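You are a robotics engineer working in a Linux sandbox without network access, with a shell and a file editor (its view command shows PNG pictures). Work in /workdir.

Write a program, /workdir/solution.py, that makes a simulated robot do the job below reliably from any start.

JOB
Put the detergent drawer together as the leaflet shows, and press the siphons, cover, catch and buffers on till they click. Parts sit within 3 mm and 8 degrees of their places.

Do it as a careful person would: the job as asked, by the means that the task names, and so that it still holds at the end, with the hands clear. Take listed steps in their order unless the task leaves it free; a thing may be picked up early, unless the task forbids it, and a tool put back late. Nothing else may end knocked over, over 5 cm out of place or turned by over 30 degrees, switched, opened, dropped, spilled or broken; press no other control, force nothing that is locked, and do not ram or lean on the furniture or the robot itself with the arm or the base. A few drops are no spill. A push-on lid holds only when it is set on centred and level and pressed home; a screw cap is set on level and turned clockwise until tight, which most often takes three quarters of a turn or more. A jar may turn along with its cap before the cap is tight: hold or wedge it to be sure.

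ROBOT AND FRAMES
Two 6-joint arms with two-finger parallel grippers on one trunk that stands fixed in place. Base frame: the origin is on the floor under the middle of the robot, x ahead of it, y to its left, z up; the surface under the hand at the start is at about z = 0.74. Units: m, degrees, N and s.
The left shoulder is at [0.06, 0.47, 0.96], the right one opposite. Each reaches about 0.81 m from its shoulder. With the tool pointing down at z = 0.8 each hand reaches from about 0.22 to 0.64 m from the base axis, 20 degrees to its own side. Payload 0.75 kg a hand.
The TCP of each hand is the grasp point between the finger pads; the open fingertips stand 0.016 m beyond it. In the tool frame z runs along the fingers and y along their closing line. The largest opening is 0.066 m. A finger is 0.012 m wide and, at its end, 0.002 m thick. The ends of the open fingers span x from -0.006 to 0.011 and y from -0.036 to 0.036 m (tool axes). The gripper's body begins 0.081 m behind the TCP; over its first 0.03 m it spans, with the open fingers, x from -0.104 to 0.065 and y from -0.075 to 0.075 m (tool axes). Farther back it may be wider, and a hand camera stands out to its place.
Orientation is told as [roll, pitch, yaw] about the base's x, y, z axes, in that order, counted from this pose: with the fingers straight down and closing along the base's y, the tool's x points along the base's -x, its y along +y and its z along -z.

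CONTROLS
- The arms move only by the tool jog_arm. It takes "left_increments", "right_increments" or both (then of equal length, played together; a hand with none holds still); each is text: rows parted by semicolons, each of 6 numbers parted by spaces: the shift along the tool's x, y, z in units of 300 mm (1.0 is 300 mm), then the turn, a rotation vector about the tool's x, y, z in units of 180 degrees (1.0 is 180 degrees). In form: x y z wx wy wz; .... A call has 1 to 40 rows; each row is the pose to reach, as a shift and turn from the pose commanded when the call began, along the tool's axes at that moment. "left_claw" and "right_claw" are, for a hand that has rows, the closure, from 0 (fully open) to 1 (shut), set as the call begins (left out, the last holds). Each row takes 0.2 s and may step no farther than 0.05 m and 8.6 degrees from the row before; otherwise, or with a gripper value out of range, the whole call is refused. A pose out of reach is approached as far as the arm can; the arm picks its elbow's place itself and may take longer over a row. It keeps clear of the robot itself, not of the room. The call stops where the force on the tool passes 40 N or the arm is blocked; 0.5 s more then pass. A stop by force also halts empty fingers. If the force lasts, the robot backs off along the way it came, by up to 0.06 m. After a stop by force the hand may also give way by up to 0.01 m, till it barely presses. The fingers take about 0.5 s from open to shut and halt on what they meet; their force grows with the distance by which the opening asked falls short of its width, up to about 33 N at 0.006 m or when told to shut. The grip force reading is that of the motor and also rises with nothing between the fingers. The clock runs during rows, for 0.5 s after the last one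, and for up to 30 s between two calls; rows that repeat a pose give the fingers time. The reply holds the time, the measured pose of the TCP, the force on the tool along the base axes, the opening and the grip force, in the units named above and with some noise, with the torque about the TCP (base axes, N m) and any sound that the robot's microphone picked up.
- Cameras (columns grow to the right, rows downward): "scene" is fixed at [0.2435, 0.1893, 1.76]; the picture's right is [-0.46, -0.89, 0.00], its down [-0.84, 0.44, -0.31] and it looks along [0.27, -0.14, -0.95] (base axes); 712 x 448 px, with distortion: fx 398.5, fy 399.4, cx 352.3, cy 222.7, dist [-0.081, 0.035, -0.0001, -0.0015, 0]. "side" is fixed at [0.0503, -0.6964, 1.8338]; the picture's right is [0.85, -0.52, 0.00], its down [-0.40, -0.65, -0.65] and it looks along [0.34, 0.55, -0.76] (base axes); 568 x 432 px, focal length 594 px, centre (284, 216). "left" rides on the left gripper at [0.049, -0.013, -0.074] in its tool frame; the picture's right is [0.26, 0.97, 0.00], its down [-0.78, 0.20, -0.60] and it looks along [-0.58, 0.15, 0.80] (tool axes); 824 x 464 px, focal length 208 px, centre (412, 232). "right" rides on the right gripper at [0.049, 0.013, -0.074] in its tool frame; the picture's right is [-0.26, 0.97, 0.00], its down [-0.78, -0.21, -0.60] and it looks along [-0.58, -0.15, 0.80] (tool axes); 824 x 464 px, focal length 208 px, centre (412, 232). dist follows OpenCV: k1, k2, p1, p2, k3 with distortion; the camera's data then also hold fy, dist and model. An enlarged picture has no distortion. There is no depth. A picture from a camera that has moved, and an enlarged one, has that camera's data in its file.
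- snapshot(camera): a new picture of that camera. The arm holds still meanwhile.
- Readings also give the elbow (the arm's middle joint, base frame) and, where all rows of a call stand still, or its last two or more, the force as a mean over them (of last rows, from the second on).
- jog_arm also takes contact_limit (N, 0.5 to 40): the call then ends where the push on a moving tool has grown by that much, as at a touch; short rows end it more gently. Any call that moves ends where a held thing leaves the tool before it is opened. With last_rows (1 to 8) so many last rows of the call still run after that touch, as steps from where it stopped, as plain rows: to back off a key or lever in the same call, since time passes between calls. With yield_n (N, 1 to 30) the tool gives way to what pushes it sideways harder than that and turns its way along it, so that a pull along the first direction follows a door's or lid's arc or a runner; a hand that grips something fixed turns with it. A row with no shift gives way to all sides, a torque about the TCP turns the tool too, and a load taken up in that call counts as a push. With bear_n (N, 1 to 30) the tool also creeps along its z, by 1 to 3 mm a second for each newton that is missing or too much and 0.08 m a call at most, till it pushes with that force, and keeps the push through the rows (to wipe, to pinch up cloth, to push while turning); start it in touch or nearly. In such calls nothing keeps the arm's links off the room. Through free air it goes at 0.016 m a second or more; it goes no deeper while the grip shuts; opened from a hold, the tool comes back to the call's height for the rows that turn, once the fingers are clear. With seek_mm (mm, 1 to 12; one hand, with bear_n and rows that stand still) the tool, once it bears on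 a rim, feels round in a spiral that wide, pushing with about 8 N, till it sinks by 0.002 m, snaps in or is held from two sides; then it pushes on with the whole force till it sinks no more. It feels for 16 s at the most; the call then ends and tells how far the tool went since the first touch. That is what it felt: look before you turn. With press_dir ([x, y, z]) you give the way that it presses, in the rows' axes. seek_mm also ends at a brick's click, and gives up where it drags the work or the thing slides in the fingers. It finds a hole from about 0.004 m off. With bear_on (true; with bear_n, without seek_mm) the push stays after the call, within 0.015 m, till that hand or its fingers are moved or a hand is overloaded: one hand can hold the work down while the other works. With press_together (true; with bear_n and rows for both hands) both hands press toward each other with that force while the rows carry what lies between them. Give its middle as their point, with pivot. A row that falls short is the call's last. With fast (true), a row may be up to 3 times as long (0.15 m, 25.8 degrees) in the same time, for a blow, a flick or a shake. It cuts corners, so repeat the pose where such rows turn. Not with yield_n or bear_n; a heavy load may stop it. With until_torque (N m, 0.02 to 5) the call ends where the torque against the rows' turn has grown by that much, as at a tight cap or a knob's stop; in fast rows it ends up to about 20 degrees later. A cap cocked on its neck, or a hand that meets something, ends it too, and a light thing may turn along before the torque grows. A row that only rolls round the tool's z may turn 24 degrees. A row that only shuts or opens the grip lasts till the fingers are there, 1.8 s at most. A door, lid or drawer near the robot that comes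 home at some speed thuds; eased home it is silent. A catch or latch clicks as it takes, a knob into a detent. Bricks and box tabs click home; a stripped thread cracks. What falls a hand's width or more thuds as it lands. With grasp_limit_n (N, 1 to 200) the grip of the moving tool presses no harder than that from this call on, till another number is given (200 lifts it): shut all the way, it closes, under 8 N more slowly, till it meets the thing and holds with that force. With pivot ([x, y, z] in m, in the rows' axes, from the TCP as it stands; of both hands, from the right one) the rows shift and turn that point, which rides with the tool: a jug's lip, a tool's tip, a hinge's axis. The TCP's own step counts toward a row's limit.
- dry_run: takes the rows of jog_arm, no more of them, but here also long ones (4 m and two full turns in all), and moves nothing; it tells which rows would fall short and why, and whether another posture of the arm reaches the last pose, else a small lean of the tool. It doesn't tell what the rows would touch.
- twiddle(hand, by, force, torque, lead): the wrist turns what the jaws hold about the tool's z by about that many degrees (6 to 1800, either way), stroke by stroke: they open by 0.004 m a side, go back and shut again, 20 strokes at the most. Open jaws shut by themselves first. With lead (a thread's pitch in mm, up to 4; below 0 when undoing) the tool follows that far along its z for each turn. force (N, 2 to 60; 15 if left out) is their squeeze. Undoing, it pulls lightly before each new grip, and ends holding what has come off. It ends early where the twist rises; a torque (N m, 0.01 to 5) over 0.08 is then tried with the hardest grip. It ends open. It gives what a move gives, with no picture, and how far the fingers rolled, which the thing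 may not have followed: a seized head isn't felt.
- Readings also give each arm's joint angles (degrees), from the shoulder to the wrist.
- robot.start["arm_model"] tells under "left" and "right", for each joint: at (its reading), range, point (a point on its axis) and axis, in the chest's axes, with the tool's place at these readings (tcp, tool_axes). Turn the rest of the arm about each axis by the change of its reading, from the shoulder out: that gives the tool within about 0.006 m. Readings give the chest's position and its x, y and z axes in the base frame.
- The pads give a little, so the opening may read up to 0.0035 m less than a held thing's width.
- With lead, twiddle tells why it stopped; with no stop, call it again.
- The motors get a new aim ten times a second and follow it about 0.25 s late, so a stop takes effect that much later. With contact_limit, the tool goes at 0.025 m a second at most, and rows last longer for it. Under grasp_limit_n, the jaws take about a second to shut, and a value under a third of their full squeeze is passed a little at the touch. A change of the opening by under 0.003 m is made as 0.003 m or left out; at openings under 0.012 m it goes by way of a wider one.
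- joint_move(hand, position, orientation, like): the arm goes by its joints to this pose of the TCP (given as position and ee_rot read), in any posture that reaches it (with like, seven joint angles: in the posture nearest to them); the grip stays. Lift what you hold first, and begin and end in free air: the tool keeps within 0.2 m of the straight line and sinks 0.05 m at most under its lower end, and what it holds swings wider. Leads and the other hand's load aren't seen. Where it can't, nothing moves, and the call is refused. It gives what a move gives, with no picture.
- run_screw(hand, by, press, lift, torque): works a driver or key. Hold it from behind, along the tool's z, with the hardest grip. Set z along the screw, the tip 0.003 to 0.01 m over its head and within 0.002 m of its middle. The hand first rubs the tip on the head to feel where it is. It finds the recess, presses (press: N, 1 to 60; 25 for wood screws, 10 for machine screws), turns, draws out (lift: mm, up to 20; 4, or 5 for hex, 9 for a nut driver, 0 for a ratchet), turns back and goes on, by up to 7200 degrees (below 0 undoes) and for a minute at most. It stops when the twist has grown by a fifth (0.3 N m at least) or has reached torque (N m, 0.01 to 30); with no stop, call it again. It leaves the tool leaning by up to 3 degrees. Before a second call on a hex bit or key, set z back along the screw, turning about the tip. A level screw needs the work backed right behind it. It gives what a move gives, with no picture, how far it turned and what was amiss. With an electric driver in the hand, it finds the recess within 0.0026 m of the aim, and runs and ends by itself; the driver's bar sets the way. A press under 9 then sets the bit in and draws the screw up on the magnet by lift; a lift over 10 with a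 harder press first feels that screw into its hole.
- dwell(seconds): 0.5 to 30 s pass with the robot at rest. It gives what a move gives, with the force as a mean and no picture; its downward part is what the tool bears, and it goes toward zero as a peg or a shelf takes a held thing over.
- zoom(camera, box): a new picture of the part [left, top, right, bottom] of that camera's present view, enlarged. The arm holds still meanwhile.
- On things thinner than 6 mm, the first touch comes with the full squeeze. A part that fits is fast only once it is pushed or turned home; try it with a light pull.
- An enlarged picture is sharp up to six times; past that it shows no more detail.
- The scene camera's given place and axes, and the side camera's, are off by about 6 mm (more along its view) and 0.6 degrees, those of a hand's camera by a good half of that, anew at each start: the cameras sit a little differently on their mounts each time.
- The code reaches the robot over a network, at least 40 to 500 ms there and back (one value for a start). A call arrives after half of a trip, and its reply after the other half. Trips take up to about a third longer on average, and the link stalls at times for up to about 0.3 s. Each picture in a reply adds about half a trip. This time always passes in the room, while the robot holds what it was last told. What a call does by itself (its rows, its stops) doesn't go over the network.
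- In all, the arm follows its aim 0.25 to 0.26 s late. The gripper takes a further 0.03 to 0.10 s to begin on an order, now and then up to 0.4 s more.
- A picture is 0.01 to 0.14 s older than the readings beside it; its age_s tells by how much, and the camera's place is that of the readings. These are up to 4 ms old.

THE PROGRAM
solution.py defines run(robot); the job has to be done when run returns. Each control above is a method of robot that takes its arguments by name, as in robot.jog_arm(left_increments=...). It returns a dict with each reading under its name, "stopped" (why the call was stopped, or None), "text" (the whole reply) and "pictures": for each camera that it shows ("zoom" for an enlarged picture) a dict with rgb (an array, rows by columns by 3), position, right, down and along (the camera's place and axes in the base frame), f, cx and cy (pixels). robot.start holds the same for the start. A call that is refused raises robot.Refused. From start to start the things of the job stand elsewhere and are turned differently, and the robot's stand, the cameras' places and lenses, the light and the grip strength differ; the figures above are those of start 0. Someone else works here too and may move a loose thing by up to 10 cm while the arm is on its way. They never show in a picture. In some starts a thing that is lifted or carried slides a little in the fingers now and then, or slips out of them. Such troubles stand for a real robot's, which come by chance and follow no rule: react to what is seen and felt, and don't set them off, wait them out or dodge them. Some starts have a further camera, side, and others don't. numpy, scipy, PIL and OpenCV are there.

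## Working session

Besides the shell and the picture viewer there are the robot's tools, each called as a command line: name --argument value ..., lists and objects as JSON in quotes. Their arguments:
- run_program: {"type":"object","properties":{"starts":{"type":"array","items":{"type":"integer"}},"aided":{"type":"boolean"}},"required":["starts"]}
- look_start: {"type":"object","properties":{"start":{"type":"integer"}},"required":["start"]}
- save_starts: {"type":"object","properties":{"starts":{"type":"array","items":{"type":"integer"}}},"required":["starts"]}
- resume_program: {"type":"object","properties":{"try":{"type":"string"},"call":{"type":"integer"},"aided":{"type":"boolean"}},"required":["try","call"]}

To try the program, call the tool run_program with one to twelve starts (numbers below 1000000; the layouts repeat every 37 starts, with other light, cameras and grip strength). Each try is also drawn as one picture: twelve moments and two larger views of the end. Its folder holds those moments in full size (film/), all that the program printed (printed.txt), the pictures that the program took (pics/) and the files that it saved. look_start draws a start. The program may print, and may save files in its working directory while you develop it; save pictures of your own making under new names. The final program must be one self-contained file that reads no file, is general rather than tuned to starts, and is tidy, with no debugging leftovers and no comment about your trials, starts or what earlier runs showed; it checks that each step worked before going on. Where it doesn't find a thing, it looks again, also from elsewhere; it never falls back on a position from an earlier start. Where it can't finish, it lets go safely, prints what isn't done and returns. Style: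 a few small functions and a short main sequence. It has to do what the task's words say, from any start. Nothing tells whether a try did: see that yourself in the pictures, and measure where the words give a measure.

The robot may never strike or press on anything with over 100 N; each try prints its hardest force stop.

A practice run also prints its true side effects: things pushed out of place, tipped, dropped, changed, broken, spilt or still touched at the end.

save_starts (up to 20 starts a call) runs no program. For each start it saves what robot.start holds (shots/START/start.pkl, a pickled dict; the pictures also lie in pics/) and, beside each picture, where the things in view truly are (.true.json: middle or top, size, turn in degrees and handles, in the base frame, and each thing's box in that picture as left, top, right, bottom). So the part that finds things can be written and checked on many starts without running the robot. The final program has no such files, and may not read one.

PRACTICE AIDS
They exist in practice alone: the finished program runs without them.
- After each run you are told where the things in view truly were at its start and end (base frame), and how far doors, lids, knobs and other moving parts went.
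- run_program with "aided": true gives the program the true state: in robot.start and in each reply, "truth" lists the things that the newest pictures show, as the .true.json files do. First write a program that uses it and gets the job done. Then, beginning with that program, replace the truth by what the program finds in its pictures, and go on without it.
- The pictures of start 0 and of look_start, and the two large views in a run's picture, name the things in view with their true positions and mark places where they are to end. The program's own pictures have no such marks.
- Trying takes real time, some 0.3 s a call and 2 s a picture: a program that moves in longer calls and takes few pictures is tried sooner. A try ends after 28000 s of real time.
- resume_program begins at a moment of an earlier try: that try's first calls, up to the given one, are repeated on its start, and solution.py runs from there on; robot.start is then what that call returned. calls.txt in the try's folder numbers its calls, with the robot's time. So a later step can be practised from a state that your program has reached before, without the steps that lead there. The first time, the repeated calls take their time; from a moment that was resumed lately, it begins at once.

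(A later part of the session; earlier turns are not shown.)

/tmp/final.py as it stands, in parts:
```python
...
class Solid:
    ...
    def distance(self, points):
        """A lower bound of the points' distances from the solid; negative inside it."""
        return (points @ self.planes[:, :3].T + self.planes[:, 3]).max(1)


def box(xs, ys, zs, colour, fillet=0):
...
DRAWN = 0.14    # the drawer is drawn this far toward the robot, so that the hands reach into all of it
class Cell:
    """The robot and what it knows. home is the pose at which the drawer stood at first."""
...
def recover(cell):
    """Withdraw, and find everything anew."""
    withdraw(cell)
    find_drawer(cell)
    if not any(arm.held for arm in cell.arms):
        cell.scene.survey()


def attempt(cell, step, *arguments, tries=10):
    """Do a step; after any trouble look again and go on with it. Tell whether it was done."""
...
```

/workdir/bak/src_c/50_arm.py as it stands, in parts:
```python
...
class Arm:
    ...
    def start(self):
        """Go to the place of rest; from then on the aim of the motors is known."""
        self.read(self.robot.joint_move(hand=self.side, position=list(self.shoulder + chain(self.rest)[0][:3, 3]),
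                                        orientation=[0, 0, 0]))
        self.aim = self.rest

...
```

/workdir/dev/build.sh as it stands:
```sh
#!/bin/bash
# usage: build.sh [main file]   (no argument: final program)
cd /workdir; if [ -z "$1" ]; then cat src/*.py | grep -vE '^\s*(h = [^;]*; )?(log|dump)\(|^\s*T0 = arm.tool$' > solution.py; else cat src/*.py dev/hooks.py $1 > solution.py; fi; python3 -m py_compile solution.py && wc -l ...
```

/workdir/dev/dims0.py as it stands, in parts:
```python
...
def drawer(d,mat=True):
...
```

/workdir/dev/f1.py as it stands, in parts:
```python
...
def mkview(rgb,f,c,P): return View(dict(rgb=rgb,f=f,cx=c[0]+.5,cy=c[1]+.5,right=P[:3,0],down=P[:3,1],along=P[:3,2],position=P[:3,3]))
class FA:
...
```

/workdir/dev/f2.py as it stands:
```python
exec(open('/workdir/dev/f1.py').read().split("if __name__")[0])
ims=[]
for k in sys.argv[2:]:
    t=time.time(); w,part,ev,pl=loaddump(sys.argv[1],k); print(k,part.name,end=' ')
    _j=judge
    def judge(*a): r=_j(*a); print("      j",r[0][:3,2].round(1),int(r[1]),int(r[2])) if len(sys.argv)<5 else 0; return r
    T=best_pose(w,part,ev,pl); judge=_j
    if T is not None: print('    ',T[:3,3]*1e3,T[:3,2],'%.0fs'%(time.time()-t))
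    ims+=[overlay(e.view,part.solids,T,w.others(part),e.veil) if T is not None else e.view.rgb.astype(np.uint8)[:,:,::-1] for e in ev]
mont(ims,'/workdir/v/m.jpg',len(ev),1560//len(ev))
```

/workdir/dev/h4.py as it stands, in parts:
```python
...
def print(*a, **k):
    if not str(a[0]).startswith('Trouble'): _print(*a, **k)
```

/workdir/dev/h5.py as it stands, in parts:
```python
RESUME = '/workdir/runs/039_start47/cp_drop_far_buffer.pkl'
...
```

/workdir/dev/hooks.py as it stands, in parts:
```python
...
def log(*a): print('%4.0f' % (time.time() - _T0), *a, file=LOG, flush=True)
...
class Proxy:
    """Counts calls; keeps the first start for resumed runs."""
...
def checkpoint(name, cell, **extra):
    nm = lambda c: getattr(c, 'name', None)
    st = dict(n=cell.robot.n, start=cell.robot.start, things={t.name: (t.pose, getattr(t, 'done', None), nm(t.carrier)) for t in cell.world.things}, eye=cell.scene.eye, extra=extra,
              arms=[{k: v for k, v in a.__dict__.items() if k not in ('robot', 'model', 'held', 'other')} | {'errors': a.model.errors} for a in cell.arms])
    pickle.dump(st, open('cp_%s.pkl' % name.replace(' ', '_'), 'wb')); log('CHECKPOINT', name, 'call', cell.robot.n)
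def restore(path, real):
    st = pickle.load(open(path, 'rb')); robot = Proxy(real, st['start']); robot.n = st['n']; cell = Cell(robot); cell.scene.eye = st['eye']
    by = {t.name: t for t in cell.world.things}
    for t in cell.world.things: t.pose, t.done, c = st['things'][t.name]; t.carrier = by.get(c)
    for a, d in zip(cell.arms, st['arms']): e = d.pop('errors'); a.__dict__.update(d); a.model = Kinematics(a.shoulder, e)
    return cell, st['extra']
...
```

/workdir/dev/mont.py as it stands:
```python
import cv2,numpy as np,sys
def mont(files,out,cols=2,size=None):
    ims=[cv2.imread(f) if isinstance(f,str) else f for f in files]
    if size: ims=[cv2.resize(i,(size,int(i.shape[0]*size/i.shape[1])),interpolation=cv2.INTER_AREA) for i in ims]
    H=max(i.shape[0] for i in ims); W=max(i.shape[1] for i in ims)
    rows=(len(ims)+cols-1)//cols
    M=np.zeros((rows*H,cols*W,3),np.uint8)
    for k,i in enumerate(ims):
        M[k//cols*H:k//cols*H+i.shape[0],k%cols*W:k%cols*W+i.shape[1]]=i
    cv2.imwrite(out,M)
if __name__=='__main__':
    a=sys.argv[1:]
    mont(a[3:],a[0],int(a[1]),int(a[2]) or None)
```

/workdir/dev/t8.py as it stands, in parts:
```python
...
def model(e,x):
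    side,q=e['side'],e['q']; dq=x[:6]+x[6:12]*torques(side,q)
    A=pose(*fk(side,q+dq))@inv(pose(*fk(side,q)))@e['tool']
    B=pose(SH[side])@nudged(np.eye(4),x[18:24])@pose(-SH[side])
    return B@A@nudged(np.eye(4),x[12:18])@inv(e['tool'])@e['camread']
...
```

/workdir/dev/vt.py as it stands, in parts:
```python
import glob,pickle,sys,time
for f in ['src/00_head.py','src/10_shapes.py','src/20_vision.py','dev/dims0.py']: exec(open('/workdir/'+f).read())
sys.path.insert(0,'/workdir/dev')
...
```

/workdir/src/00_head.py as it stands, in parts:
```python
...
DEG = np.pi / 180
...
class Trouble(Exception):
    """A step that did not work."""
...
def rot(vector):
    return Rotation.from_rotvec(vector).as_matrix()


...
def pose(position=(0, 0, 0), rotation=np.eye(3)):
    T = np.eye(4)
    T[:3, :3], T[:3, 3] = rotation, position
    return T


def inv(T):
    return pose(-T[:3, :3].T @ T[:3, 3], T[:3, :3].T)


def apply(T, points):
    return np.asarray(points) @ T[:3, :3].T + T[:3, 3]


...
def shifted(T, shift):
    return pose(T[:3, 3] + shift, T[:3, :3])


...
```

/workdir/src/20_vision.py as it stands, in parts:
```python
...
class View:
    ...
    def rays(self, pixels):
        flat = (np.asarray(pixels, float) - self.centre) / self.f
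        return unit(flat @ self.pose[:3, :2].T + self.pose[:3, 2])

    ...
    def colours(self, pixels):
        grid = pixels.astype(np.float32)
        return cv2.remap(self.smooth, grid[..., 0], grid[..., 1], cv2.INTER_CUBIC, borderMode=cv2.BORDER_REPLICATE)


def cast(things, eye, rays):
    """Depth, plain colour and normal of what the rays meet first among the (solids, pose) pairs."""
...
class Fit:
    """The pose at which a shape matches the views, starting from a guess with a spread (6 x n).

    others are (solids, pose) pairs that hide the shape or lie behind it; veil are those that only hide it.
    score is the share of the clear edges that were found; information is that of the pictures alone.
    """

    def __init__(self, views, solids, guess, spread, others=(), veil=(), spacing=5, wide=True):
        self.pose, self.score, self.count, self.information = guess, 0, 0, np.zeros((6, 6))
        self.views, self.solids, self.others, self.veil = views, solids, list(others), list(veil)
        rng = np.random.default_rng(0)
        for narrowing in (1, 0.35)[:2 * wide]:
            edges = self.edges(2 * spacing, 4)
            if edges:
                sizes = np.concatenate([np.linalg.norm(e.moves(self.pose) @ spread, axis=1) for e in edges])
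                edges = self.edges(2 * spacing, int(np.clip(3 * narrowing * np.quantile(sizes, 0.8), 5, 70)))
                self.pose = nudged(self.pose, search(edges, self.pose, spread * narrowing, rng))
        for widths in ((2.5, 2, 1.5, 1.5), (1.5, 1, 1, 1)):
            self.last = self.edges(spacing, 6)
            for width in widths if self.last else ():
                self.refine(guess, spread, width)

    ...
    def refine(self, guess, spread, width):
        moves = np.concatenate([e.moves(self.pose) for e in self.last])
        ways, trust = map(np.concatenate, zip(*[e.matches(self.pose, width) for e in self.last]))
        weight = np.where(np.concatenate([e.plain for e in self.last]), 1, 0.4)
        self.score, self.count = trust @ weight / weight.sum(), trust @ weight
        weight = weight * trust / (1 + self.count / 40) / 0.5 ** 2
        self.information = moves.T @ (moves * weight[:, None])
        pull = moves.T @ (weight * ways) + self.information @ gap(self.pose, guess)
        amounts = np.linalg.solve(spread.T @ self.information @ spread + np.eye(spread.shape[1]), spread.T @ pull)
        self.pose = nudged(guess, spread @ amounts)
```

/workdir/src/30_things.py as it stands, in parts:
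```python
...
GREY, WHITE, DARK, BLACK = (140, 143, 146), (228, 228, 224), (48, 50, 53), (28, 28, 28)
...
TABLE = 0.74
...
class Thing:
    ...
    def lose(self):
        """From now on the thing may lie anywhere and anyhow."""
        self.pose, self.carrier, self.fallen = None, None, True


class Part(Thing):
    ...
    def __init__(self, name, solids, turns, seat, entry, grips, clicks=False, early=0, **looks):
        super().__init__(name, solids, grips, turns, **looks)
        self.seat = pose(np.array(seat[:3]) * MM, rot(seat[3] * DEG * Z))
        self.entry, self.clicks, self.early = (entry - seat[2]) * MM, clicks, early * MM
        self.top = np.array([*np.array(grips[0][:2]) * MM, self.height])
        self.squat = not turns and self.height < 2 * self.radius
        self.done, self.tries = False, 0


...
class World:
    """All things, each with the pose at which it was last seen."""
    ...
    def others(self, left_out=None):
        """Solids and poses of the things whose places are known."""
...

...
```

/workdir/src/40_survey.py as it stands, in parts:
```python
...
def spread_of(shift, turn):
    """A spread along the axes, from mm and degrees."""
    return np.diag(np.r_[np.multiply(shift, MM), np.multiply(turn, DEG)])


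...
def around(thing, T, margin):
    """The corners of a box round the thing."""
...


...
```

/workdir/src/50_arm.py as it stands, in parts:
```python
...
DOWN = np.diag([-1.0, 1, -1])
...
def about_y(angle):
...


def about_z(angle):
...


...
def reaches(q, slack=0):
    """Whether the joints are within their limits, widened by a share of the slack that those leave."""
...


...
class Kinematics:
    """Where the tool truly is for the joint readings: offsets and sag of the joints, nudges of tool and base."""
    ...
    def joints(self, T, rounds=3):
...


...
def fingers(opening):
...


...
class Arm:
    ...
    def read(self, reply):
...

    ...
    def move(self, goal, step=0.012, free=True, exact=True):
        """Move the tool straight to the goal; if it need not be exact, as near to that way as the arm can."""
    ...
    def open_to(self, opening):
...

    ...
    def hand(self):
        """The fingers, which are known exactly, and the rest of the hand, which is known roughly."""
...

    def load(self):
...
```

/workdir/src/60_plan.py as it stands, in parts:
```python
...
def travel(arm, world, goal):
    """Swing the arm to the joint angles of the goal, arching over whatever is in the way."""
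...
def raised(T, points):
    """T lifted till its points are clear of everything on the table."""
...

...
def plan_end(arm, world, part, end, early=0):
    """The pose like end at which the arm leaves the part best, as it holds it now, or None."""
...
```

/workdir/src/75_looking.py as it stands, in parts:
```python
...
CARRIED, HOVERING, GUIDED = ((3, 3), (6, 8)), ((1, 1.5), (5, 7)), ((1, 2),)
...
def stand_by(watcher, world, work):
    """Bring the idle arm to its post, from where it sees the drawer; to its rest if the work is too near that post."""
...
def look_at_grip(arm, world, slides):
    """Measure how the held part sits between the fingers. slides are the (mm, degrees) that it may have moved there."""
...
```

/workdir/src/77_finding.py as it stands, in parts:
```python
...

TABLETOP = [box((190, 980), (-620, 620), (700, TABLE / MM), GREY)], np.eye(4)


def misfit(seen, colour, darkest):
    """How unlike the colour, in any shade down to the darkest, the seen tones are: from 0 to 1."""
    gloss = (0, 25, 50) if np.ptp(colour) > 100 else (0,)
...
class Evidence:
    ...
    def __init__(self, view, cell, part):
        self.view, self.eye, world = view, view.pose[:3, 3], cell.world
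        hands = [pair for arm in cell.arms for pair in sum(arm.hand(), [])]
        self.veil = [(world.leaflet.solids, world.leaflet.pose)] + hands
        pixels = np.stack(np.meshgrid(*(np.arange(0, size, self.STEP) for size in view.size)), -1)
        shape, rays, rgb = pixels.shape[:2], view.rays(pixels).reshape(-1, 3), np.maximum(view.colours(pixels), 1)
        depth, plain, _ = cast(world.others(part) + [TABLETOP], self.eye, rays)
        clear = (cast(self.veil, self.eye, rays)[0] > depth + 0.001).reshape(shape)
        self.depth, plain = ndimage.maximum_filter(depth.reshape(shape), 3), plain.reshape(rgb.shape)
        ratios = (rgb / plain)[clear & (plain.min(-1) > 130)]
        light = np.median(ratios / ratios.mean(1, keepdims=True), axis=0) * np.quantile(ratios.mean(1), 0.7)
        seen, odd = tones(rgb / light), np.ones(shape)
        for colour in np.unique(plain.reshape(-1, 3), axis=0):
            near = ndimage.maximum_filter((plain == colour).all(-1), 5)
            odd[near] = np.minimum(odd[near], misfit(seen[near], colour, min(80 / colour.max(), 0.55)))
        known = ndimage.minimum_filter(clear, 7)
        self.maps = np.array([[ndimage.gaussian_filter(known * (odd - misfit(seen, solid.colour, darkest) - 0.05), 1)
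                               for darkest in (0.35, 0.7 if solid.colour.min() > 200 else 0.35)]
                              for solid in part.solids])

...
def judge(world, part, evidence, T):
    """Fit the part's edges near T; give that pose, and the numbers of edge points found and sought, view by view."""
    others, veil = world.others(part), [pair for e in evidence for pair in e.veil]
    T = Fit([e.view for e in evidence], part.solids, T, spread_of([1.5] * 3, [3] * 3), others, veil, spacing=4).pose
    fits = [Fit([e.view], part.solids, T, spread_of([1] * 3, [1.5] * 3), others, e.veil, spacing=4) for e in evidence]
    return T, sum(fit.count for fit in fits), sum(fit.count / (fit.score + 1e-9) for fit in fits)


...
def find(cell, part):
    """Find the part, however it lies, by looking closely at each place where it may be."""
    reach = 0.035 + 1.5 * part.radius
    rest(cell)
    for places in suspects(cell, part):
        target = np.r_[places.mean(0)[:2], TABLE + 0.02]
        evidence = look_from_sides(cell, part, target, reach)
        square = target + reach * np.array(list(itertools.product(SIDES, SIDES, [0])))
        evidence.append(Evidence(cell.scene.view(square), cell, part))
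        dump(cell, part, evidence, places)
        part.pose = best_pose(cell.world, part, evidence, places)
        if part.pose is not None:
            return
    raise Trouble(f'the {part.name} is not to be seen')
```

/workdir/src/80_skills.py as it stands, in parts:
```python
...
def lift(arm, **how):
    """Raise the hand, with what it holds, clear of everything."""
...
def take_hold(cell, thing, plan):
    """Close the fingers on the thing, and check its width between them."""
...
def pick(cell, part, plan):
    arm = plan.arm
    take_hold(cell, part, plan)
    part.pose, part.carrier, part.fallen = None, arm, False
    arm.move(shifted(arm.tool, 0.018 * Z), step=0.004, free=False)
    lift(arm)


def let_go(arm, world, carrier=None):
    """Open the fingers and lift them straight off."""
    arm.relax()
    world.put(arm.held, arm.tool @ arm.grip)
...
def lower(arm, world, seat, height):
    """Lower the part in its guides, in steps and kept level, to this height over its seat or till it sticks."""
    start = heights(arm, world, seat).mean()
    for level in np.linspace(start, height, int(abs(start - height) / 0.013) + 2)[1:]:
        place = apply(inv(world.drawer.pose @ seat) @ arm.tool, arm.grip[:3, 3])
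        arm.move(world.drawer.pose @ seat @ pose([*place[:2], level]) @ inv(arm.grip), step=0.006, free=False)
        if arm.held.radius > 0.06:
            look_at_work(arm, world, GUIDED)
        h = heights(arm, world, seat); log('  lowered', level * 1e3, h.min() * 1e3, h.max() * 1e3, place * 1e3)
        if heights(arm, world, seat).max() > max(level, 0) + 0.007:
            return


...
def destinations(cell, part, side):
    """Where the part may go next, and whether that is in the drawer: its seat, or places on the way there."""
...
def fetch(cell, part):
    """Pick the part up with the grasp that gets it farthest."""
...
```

View /workdir/runs/049_start24/film.png

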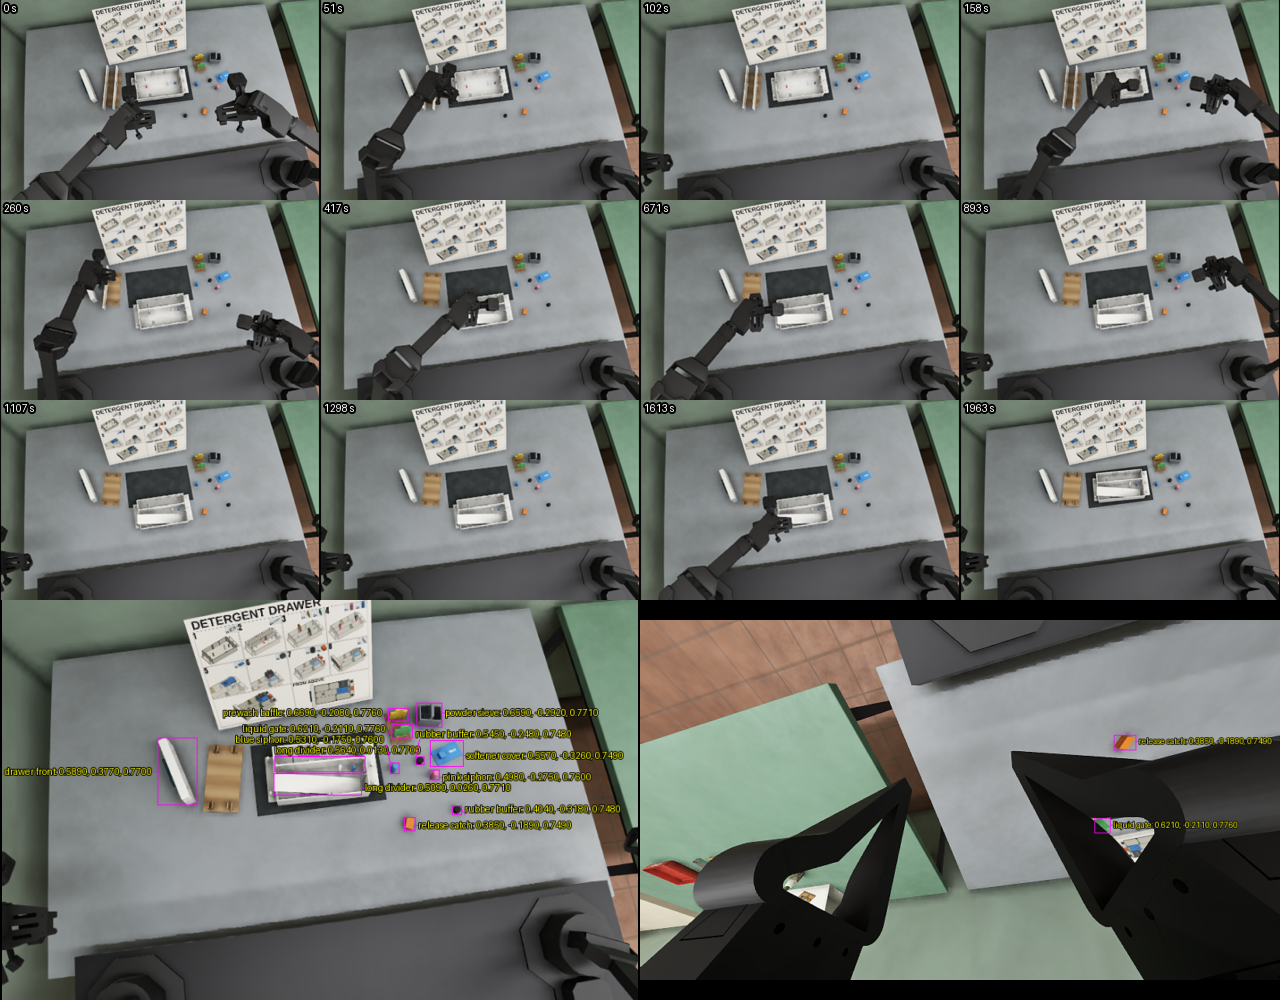

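```bash
cd /workdir && cat dev/f1.py | cut -c1-250; cat dev/all.py; python3 dev/f2.py 049_start24 1 2 2>&1 | tail
```

```text
exec(open('/workdir/dev/all.py').read())
import types
def mkview(rgb,f,c,P): return View(dict(rgb=rgb,f=f,cx=c[0]+.5,cy=c[1]+.5,right=P[:3,0],down=P[:3,1],along=P[:3,2],position=P[:3,3]))
class FA:
    def __init__(s,t,o): s.tool,s.opening=t,o
    hand=Arm.hand
def loaddump(run,k,kind='dump'):
    d=pickle.load(open(f'/workdir/runs/{run}/{kind}{k}.pkl','rb')); w=World()
    for t in w.things: t.pose=d['things'][t.name]
    part=[p for p in w.parts if p.name==d['part']][0]
    ev=[Evidence(mkview(*v[:4]),types.SimpleNamespace(world=w,arms=[FA(*a) for a in v[4]]),part) for v in d['views']]
    return w,part,ev,d.get('places')
def showmap(e,k=0):
    m=e.maps[0,k]; im=np.zeros(m.shape+(3,),np.uint8); im[...,1]=np.clip(m,0,1)*255; im[...,2]=np.clip(-m,0,1)*120
    return cv2.resize(im,tuple(int(v) for v in e.view.size),interpolation=cv2.INTER_NEAREST)
if __name__=='__main__' and len(sys.argv)>2:
    ims=[]
    for k in sys.argv[2:]:
        w,part,ev,pl=loaddump(sys.argv[1],k.lstrip('o'),'over' if k[0]=='o' else 'dump')
        for e in ev: ims+=[e.view.rgb.astype(np.uint8)[:,:,::-1].copy(),showmap(e,0),showmap(e,1)]
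    mont(ims,'/workdir/v/m.jpg',3,500)
import glob,pickle,sys,time,json
log=lambda *a: print(*a)
dump=lambda *a: None
for f in sorted(glob.glob('/workdir/src/*.py')): exec(compile(open(f).read(),f,'exec'))
sys.path.insert(0,'/workdir/dev')
from mont import mont
np.set_printoptions(precision=2,suppress=True,linewidth=200)
TN={'drawer':'detergent drawer','far divider':'long divider','near divider':'long divider','green gate':'liquid gate','yellow baffle':'prewash baffle','cover':'softener cover','sieve':'powder sieve','far buffer':'rubber buffer','near buffer':'rubber buffer','catch':'release catch','front':'drawer front'}
def truth(s): return json.load(open(f'/workdir/shots/{s}/pics/000_scene.true.json'))['things']
def true_gap(L,thing,T):
    c=apply(T,(thing.corners.min(0)+thing.corners.max(0))/2)
    M=[t for t in L if t['name']==TN.get(thing.name,thing.name)]
    if not M: return None
    t=min(M,key=lambda t:np.linalg.norm(t['centre']-c)); span=360/(thing.turns or 1e9)
    return np.r_[(c-t['centre'])*1e3,(yaw_of(T)/DEG-t['yaw']+span/2)%span-span/2]
def overlay(view,solids,T,others=(),veil=(),k=1,spacing=3,crop=None,im=None):
    if im is None: im=cv2.resize(view.rgb.astype(np.uint8)[:,:,::-1],None,fx=k,fy=k,interpolation=cv2.INTER_CUBIC)
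    e=Edges(view,solids,T,list(others),list(veil),4,spacing)
    if e.count:
        w,t=e.matches(T,1.0)
        for p,tt in zip(e.pixels,t):
            q=(p+0.5)*k-0.5
            cv2.circle(im,(int(q[0]*16),int(q[1]*16)),10,(0,200,0) if tt>0.3 else (0,0,255),-1,cv2.LINE_AA,4)
    if crop is not None: im=im[crop[1]*k:crop[3]*k,crop[0]*k:crop[2]*k]
    return im
1 near divider       j [ 0.1 -0.   1. ] 87 212
  poses 1 [(0.03, 1.0)]
     [399.11  39.75 739.81] [ 0.06 -0.04  1.  ] 18s
2 near divider       j [-0.1 -0.1  1. ] 70 266
  poses 1 []
```

View /workdir/v/m.jpg

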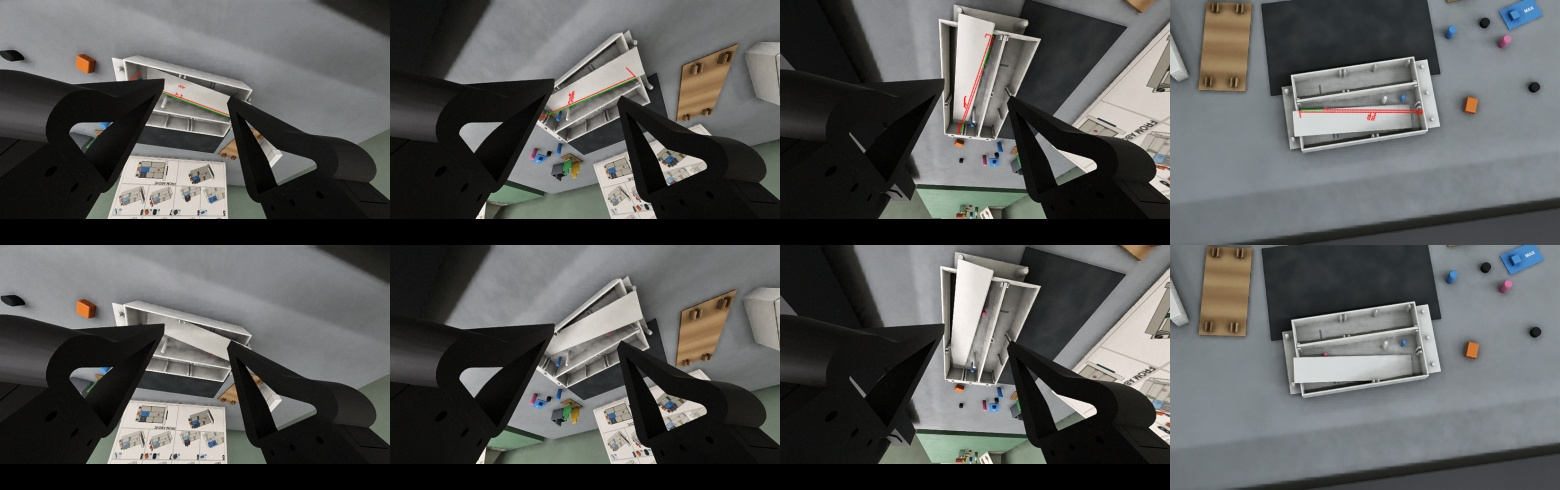

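```bash
cd /workdir && cat > dev/b1.py <<'E'
exec(open('/workdir/dev/f1.py').read().split("if __name__")[0])
import os
for run in sorted(glob.glob('/workdir/runs/*/dump1.pkl')):
    run=run.split('/')[-2]
    try: d=pickle.load(open(f'/workdir/runs/{run}/dump1.pkl','rb'))
    except Exception: continue
    w=World()
    for t in w.things: t.pose=d['things'][t.name]
    out=[]
    for v in d['views']:
        view=mkview(*v[:4]); eye=view.pose[:3,3]
        pixels=np.stack(np.meshgrid(*(np.arange(0,s,2) for s in view.size)),-1); rays=view.rays(pixels).reshape(-1,3); rgb=np.maximum(view.colours(pixels),1).reshape(-1,3)
        depth,plain,normal=cast(w.others()+[TABLETOP],eye,rays)
        veil=[(w.leaflet.solids,w.leaflet.pose)]+[p for a in v[4] for p in sum(FA(*a).hand(),[])]
        clear=cast(veil,eye,rays)[0]>depth+0.001
        P=apply(inv(w.drawer.pose),eye+rays*depth[:,None]); g=rgb.mean(1)/plain.mean(1)
        L=np.quantile(g[clear&(plain.min(1)>130)],0.7)
        white=clear&(plain.min(1)>200); tub=white&(abs(P[:,0])<0.1125)&(abs(P[:,1])<0.068)
        q=lambda m:'%.2f/%.2f'%tuple(np.quantile(g[m]/L,[.5,.9])) if m.sum()>40 else '    -    '
        out.append(' '.join([q(tub&(P[:,2]<0.0045)),q(tub&(P[:,2]>0.008)&(P[:,2]<0.035)&(normal[:,2]<.5)),q(white&(P[:,2]>0.03)&(normal[:,2]>.9)&(P[:,0]>0.116))]))
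    print(run[4:],d['part'][:8].ljust(8),' | '.join(out[1:]))
E
python3 dev/b1.py
```

```text
start40 green ga 0.50/0.76 0.54/0.73 0.92/0.96 | 0.61/0.73 0.59/0.75 0.90/0.93
start47 pink sip 0.66/0.91 0.63/0.83     -     | 0.78/1.14 0.74/0.95     -     | 0.69/0.84 0.84/0.96     -    
start47 green ga     -         -         -     |     -         -         -     |     -         -         -    
start47 far buff 0.59/0.62     -     0.94/0.98 |     -         -         -     | 0.48/0.61 0.55/0.69 0.88/0.93
start47 far buff 0.60/0.63     -     0.95/0.99 |     -         -         -     | 0.48/0.61 0.58/0.69 0.89/0.93
start47 far buff 0.59/0.62     -     0.95/0.99 |     -         -         -     | 0.48/0.61 0.58/0.69 0.89/0.93
start51 green ga 0.46/0.73 0.43/0.62 0.92/0.97 | 0.46/0.72 0.48/0.66 0.93/0.99 | 0.38/0.77 0.49/0.60 0.95/0.97
start52 near div 0.94/1.08 0.75/0.81     -     |     -         -         -     | 0.75/0.91 0.67/0.83 0.95/0.99
start53 yellow b 0.68/0.97 0.65/0.81 1.30/1.33 | 0.79/1.19 0.62/0.90     -     | 0.81/0.99 0.90/1.04 1.26/1.32
start54 green ga 0.57/0.70 0.47/0.61 0.94/1.00 | 0.54/0.73 0.51/0.68 0.81/0.89 | 0.67/0.77 0.64/0.75 0.95/0.99
start81 far divi     -     0.89/0.93     -     | 0.98/1.10 0.49/0.72     -     | 0.90/1.00 0.87/0.94     -    
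start111 green ga 0.60/0.79 0.55/0.76 0.96/1.03 | 0.66/0.80 0.55/0.85 1.01/1.05 | 0.65/0.75 0.60/0.73 0.94/0.98
start113 yellow b 0.56/0.78 0.57/0.76 0.98/1.04 | 0.67/0.81 0.49/0.82 1.03/1.08 | 0.71/0.77 0.70/0.82 0.97/1.02
start116 pink sip 0.55/0.72 0.51/0.61     -     | 0.49/0.69 0.56/0.73     -     | 0.58/0.70 0.74/0.81     -    
start120 yellow b 0.70/0.97 0.66/0.96     -     | 0.74/1.10 0.61/0.85     -     | 0.79/0.97 0.92/1.04     -    
start125 far divi     -         -         -     | 0.96/0.99     -         -     | 0.87/0.93 0.55/0.67     -    
start126 front        -     0.39/0.54     -     | 0.28/0.60 0.39/0.64     -     |     -         -         -    
start24 near div 0.87/0.98 0.45/0.69 1.03/1.06 | 0.61/1.00 0.44/0.68 0.96/1.01 | 0.67/0.99 0.66/0.78 0.94/0.99
```

```bash
cd /workdir && cp -r src bak/src_f && python3 - <<'E'
p='src/77_finding.py'; s=open(p).read()
old="""        clear = (cast(self.veil, self.eye, rays)[0] > depth + 0.001).reshape(shape)
"""
new="""        in_tub = TUB.distance(apply(inv(world.drawer.pose), self.eye + rays * depth[:, None])) < 0
        plain[in_tub & (plain == WHITE).all(1)] *= 0.65      # it is shady in there
        clear = (cast(self.veil, self.eye, rays)[0] > depth + 0.001).reshape(shape)
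"""
assert old in s
s=s.replace(old,new).replace("np.eye(4)\n\n\ndef misfit","np.eye(4)\nTUB = box((-113.5, 113.5), (-68.5, 68.5), (0, 44), WHITE)\n\n\ndef misfit")
open(p,'w').write(s)
E
python3 dev/f1.py 049_start24 1; cp v/m.jpg v/m1.jpg; python3 dev/f2.py 049_start24 1 2 5 2>&1 | tail -20
```

```text
1 near divider   poses 17 [(1.71, -0.0), (1.66, 0.1), (1.58, -0.0), (1.54, -0.0), (1.52, -0.1)]
     [365.94  53.79 774.56] [ 1.   -0.04 -0.02] 19s
2 near divider   poses 17 [(1.61, 0.0), (1.55, -0.0), (1.48, -0.1), (1.34, 0.0), (1.26, -0.6)]
     [406.25  52.89 770.85] [-1.    0.07  0.01] 20s
5 near divider   poses 17 [(1.68, -0.0), (1.64, 0.0), (1.63, 0.0), (1.62, -0.0), (1.55, -0.2)]
     [359.45  55.25 773.69] [ 1.   -0.07 -0.02] 20s
```

View /workdir/v/m1.jpg

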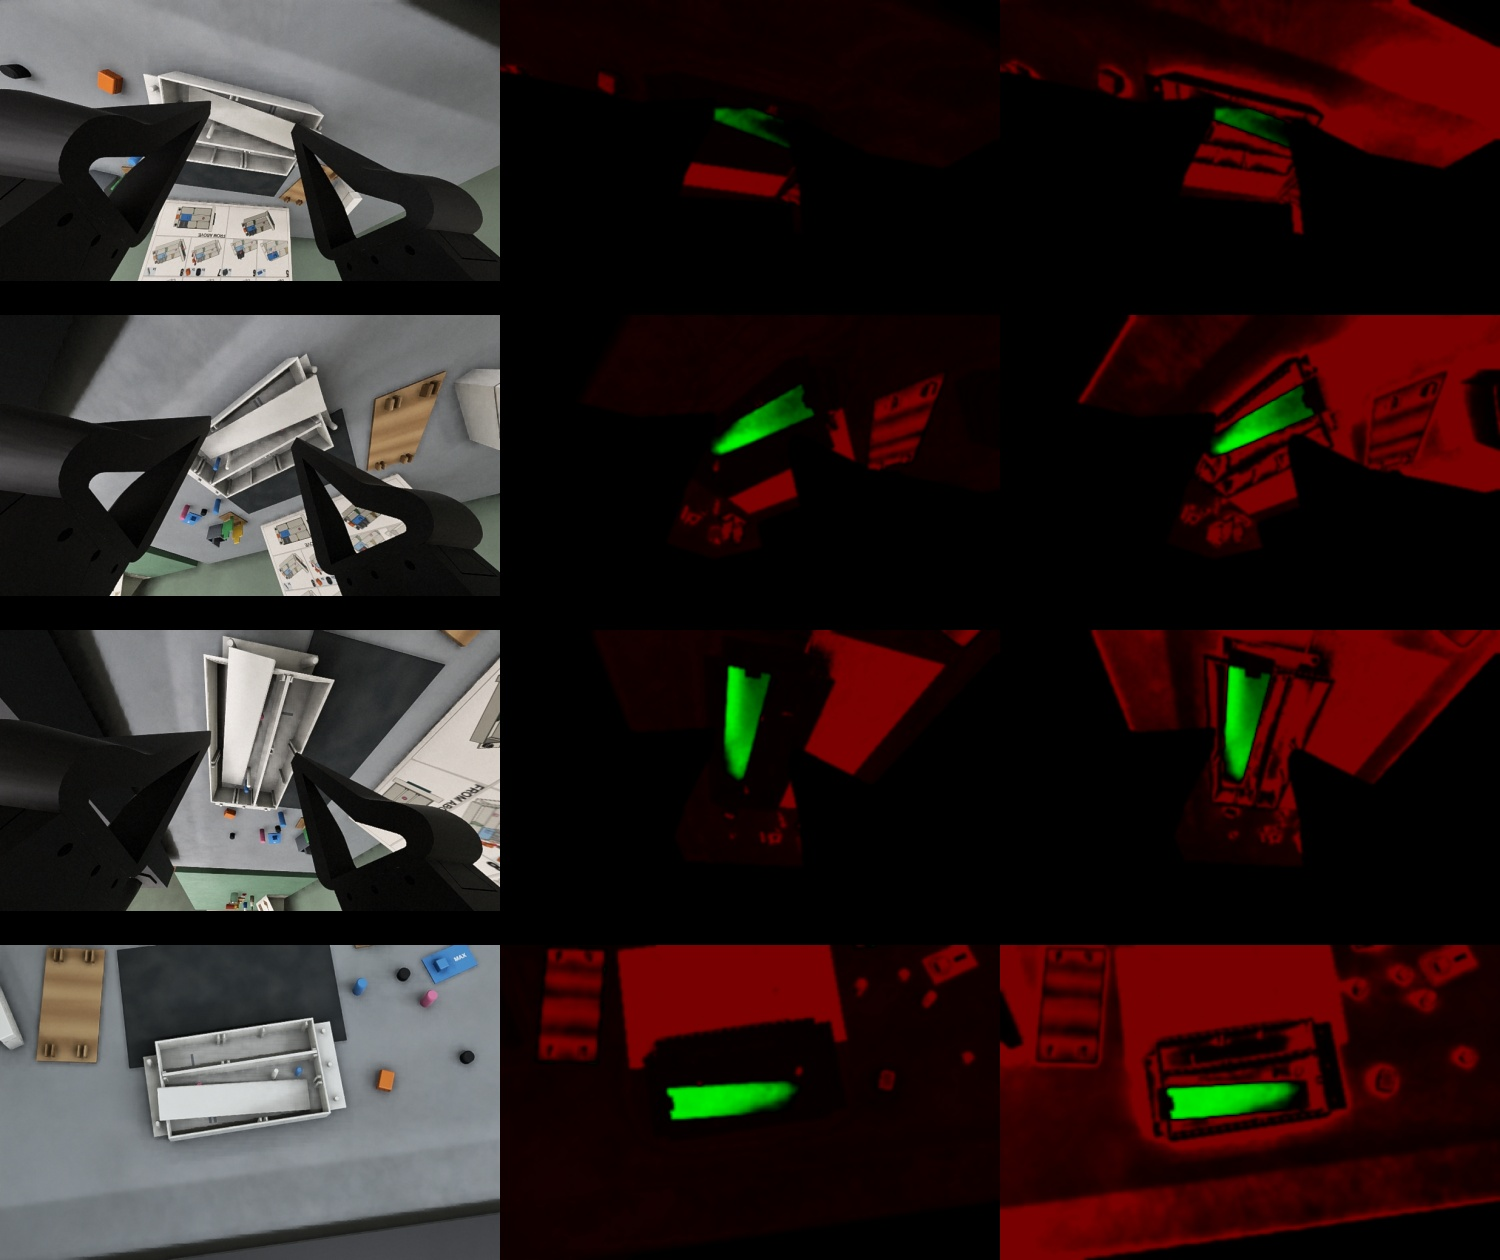

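View /workdir/v/m.jpg

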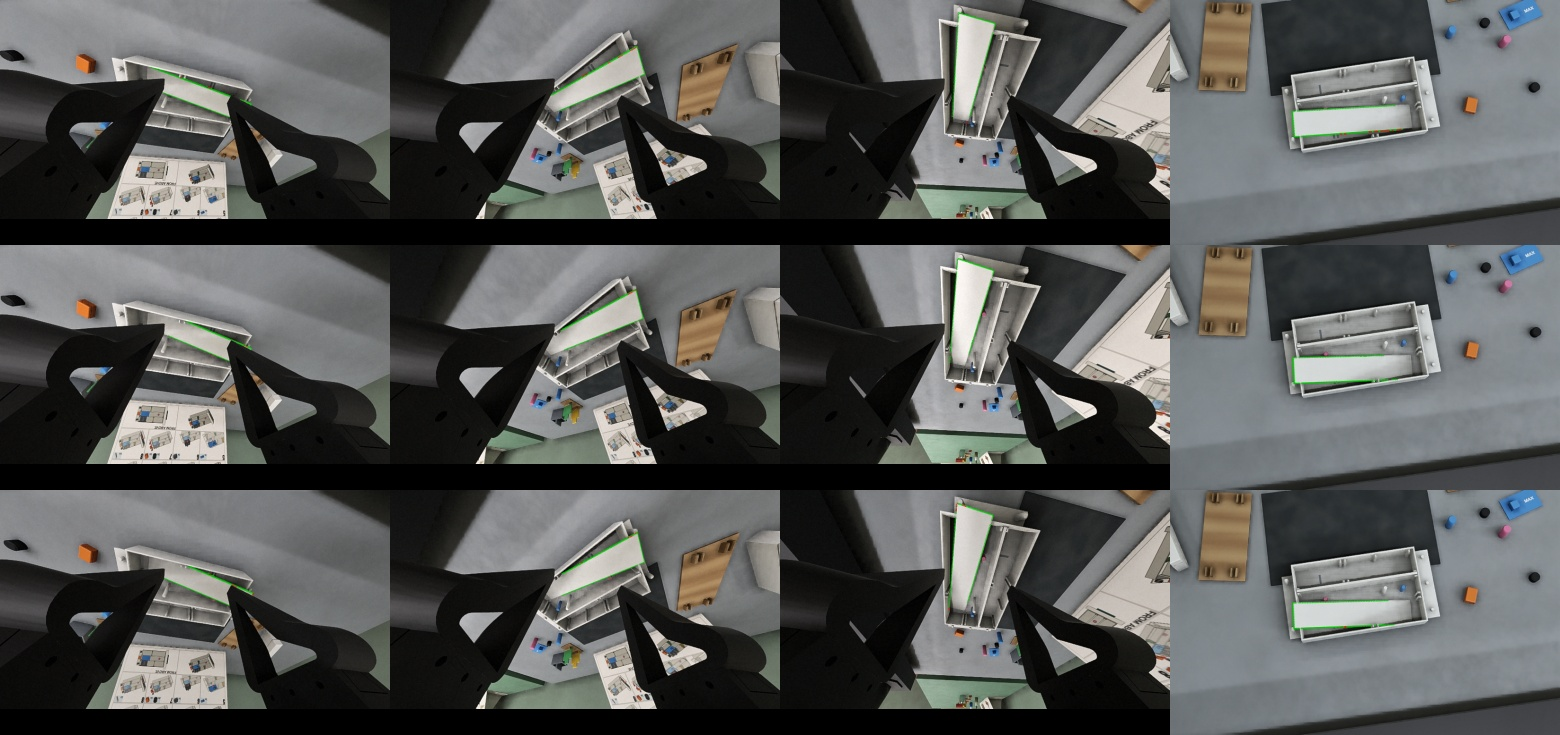

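```bash
cd /workdir && cat > /tmp/q.py <<'E'
exec(open('/workdir/dev/all.py').read())
for o in (1,-1):
  sh=np.array([0.06,0.47*o,0.96]); m=Kinematics(sh,np.zeros(24))
  for head,lean,place in ((70,75,(0.42,0.1,0.95)),(90,75,(0.40,0.08,0.95)),(90,70,(0.42,0.12,0.95)),(60,70,(0.46,0.1,0.96))):
    for tw in (-90,90):
        R=about_z(-o*head*DEG)@about_y(-lean*DEG)@DOWN@about_z(tw*DEG)
        q=m.joints(pose(np.multiply(place,(1,o,1)),R)); print(o,head,lean,tw,np.degrees(q).round(),reaches(q,-1),R[:,2])
E
python3 /tmp/q.py
```

```text
1 70 75 -90 [ -33.   18.  120. -125.   45.   56.] True [ 0.33 -0.91 -0.26]
1 70 75 90 [ -33.   18.  120. -125.   45. -124.] True [ 0.33 -0.91 -0.26]
1 90 75 -90 [ -30.   24.  110. -100.   58.   43.] True [ 0.   -0.97 -0.26]
1 90 75 90 [ -30.   24.  110. -100.   58. -137.] True [ 0.   -0.97 -0.26]
1 90 70 -90 [-24.  22. 109. -90.  59.  37.] True [ 0.   -0.94 -0.34]
1 90 70 90 [ -24.   22.  109.  -90.   59. -143.] True [ 0.   -0.94 -0.34]
1 60 70 -90 [ -34.   17.  114. -127.   31.   51.] True [ 0.47 -0.81 -0.34]
1 60 70 90 [ -34.   17.  114. -127.   31. -129.] True [ 0.47 -0.81 -0.34]
-1 70 75 -90 [ 33.  18. 120. 125.  45. 124.] True [ 0.33  0.91 -0.26]
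-1 70 75 90 [ 33.  18. 120. 125.  45. -56.] True [ 0.33  0.91 -0.26]
-1 90 75 -90 [ 30.  24. 110. 100.  58. 137.] True [ 0.    0.97 -0.26]
-1 90 75 90 [ 30.  24. 110. 100.  58. -43.] True [ 0.    0.97 -0.26]
-1 90 70 -90 [ 24.  22. 109.  90.  59. 143.] True [ 0.    0.94 -0.34]
-1 90 70 90 [ 24.  22. 109.  90.  59. -37.] True [ 0.    0.94 -0.34]
-1 60 70 -90 [ 34.  17. 114. 127.  31. 129.] True [ 0.47  0.81 -0.34]
-1 60 70 90 [ 34.  17. 114. 127.  31. -51.] True [ 0.47  0.81 -0.34]
```

```bash
cd /workdir && python3 - <<'E'
def sub(f,*pairs):
    p=f'src/{f}.py'; s=open(p).read()
    for a,b in pairs:
        assert s.count(a)==1,(f,a); s=s.replace(a,b)
    open(p,'w').write(s)
sub('20_vision',
 ("    score is the share of the clear edges that were found; information is that of the pictures alone.\n",
  "    Of the edge points sought, count were found, which makes the share score; information is that of the pictures.\n"),
 ("        self.pose, self.score, self.count, self.information = guess, 0, 0, np.zeros((6, 6))\n",
  "        self.pose, self.score, self.count, self.sought, self.information = guess, 0, 0, 0, np.zeros((6, 6))\n"),
 ("        self.score, self.count = trust @ weight / weight.sum(), trust @ weight\n",
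  "        self.count, self.sought = trust @ weight, weight.sum()\n        self.score = self.count / self.sought\n"))
sub('30_things',
 ("        self.squat = not turns and self.height < 2 * self.radius\n",
  "        self.squat, self.long = not turns and self.height < 2 * self.radius, self.radius > 0.06\n"))
sub('77_finding',
 ("sum(fit.count / (fit.score + 1e-9) for fit in fits)", "sum(fit.sought for fit in fits)"),
 ("""    raise Trouble(f'the {part.name} is not to be seen')
""", """    raise Trouble(f'the {part.name} is not to be seen')


def tell_way_round(cell, arm):
    \"\"\"Show two sides of the held part to the scene camera, and settle which way round it is in the fingers.\"\"\"
    part, centre, merits = arm.held, arm.held.solids[0].centre, np.zeros(4)
    flips = [pose(centre, rot(np.pi * axis)) @ pose(-centre) for axis in (0 * X, X, Y, Z)]
    look_at_grip(arm, cell.world, CARRIED)
    travel(arm.other, cell.world, arm.other.rest)
    for twist in (-90, 90):
        turn = about_z(-90 * arm.outward * DEG) @ about_y(-75 * DEG) @ DOWN @ about_z(twist * arm.outward * DEG)
        travel(arm, cell.world, arm.model.joints(pose((0.4, 0.1 * arm.outward, TABLE + 0.21), turn)))
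        T, (exact, rough) = arm.tool @ arm.grip, arm.hand()
        views, others = [cell.scene.view(around(part, T, 0.02))], cell.world.others() + exact
        T = Fit(views, part.solids[:1], T, spread_of([6] * 3, [3] * 3), others, rough, spacing=4).pose
        fits = [Fit(views, part.solids[1:], T @ flip, spread_of([0.7] * 3, [0.4] * 3),
                    others + [(part.solids[:1], T)], rough, spacing=3) for flip in flips]
        merits += [fit.count - 0.4 * fit.sought for fit in fits]
        log('  way round', merits)
    flip = flips[merits.argmax()]
    arm.grip, arm.grasp = arm.grip @ flip, inv(flip) @ arm.grasp
"""))
sub('80_skills',
 ("""    arm = plan.arm
    take_hold(cell, part, plan)
""","""    arm, fallen = plan.arm, part.fallen
    take_hold(cell, part, plan)
"""),
 ("""step=0.004, free=False)
    lift(arm)


def let_go""","""step=0.004, free=False)
    lift(arm)
    if fallen and part.long:
        tell_way_round(cell, arm)


def let_go"""),
 ("if arm.held.radius > 0.06:","if arm.held.long:"))
E
cat > dev/h6.py <<'E'
def drop(cell, part, rng):
    """Test only: let the part fall on its way to the drawer."""
    world = cell.world
    fetch(cell, part); arm = part.carrier; k = rng.choice([0.2, 0.4, 0.6, 0.7, 0.8, 0.9, 1, 1, 2])
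    end = next(e for T, inside in destinations(cell, part, arm.outward) for e in [plan_end(arm, world, part, T, part.early * inside)] if e is not None)
    goal = arm.model.joints(raised(end @ inv(arm.grip), apply(arm.grip, part.corners)))
    stand_by(arm.other, world, end[:3, 3])
    travel(arm, world, arm.q + min(k, 1) * (goal - arm.q))
    if k == 2: arm.move(shifted(end, (part.entry + 0.011) * Z) @ inv(arm.grip))
    arm.open_to(arm.width + 0.012); arm.open_to(0)
    log('DROP', part.name, k); return k
def shot(cell, name):
    cv2.imwrite(name.replace(' ', '_') + '.jpg', cell.scene.view([(x, y, TABLE) for x in (0.3, 0.65) for y in (-0.25, 0.35)]).rgb[:, :, ::-1].astype(np.uint8))
def run(real):
    cell = Cell(Proxy(real)); world = cell.world; rng = np.random.default_rng(int(real.start['left_position'][0] * 1e4)); out = []
    try:
        attempt(cell, look_round)
        for arm in cell.arms: attempt(cell, calibrate, arm)
        for part in world.parts[:2]:
            attempt(cell, slide_drawer, shifted(cell.home, -DRAWN * cell.home[:3, 1]))
            attempt(cell, drop, part, rng, tries=2)
            recover(cell); checkpoint('drop ' + part.name, cell, home=cell.home); shot(cell, 'drop ' + part.name)
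            ok = attempt(cell, put_on, part, tries=3)
            log('RESULT', part.name, ok); out.append(part.name + ('+' if ok else ' FAILED'))
            attempt(cell, withdraw, tries=2); shot(cell, 'end ' + part.name)
            if not ok: break
    except Exception as t:
        print('FAILED', repr(t)); log(traceback.format_exc())
    print('real %.0f' % (time.time() - _T0), out)
_print = print
def print(*a, **k):
    if not str(a[0]).startswith('Trouble'): _print(*a, **k)
E
cat > dev/h7.py <<'E'
def run(real):
    cell, extra = restore(RESUME, real); cell.home = extra['home']; world = cell.world; out = []
    part = next(p for p in world.parts if not p.done)
    try:
        for arm in cell.arms: arm.read(real.start)
        part.lose(); recover(cell)
        ok = attempt(cell, put_on, part, tries=3)
        log('RESULT', part.name, ok); out.append(part.name + ('+' if ok else ' FAILED'))
        attempt(cell, withdraw, tries=2)
        cv2.imwrite('end.jpg', cell.scene.view([(x, y, TABLE) for x in (0.3, 0.65) for y in (-0.25, 0.35)]).rgb[:, :, ::-1].astype(np.uint8))
    except Exception as t:
        print('FAILED', repr(t)); log(traceback.format_exc())
    print('real %.0f' % (time.time() - _T0), out)
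E
cat dev/h5.py; grep -nE '^.{121,}$' src/*.py | grep -v 'log('; awk '$1>=150 && $1<=175' runs/049_start24/calls.txt | cut -c1-110 | head -30
```

```text
RESUME = '/workdir/runs/039_start47/cp_drop_far_buffer.pkl'
NAMES = ['far buffer']
def run(real):
    cell, extra = restore(RESUME, real); cell.home = extra['home']; world = cell.world
    for part in world.parts:
        part.fallen = part.pose is None
    try:
        for part in world.parts:
            if part.name in NAMES:
                log('RESULT', part.name, attempt(cell, put_on, part, tries=4))
        rest(cell)
    except Exception as t:
        print('FAILED', repr(t)); log(traceback.format_exc())
    print('real %.0f' % (time.time() - _T0))
150 268.7 s jog_arm
151 274.2 s jog_arm
152 275.5 s jog_arm
153 277.1 s jog_arm
154 278.8 s jog_arm
155 280.1 s jog_arm
156 281.5 s jog_arm
157 287.1 s jog_arm
158 288.4 s jog_arm
159 292.9 s jog_arm
160 293.8 s joint_move
161 294.6 s joint_move
162 294.8 s zoom
163 296.9 s zoom
164 297.6 s zoom
165 298.1 s zoom
166 298.5 s zoom
167 299.1 s zoom
168 299.7 s zoom
169 300.1 s zoom
170 300.5 s zoom
171 300.9 s zoom
172 301.2 s zoom
173 301.6 s zoom
174 302.1 s zoom
175 302.5 s zoom
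```

```bash
cd /workdir && sed -i "s/for arm in cell.arms: arm.read(real.start)/for arm in cell.arms: arm.read(real.start); arm.anchor(arm.rest)/; 1i RESUME = '/workdir/runs/049_start24/cp_far_divider.pkl'" dev/h7.py && dev/build.sh dev/h7.py
```

```text
2153 solution.py
```

resume_program --try "049_start24" --call 161

```text
start 24: the program ran to its end; ended at 514 s after 120 calls; force stops 0; side effects: none; picture: runs/050_start24/film.png
truly, at the start (base frame, m): long divider middle [0.57, 0.283, 0.768], turned -10.0 degrees; long divider middle [0.562, 0.236, 0.768], turned -10.0 degrees; liquid gate middle [0.621, -0.211, 0.776], turned -87.0 degrees; prewash baffle middle [0.669, -0.208, 0.776], turned -87.0 degrees; powder sieve middle [0.659, -0.292, 0.771], turned -101.0 degrees; drawer front middle [0.589, 0.377, 0.77], turned -72.0 degrees; blue siphon middle [0.531, -0.175, 0.76], turned -110.0 degrees; pink siphon middle [0.498, -0.275, 0.76], turned -86.0 degrees; softener cover middle [0.557, -0.326, 0.749], turned -73.0 degrees; rubber buffer middle [0.379, -0.09, 0.748], turned -99.0 degrees; rubber buffer middle [0.545, -0.248, 0.748], turned -91.0 degrees; release catch middle [0.385, -0.189, 0.749], turned -112.0 degrees; detergent drawer middle [0.55, 0.018, 0.773], turned -90.0 degrees; divider holder middle [0.566, 0.262, 0.748], turned -100.0 degrees
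truly, at the end (base frame, m): long divider middle [0.388, 0.022, 0.768], turned -89.0 degrees; long divider middle [0.433, 0.023, 0.769], turned 91.0 degrees; liquid gate middle [0.621, -0.211, 0.776], turned -87.0 degrees; prewash baffle middle [0.669, -0.208, 0.776], turned -87.0 degrees; powder sieve middle [0.659, -0.292, 0.771], turned -101.0 degrees; drawer front middle [0.589, 0.377, 0.77], turned -72.0 degrees; blue siphon middle [0.531, -0.175, 0.76], turned -110.0 degrees; pink siphon middle [0.498, -0.275, 0.76], turned -86.0 degrees; softener cover middle [0.557, -0.326, 0.749], turned -73.0 degrees; rubber buffer middle [0.404, -0.318, 0.748], turned -118.0 degrees; rubber buffer middle [0.545, -0.248, 0.748], turned -91.0 degrees; release catch middle [0.385, -0.189, 0.749], turned -112.0 degrees
real 453 ['near divider+']
```

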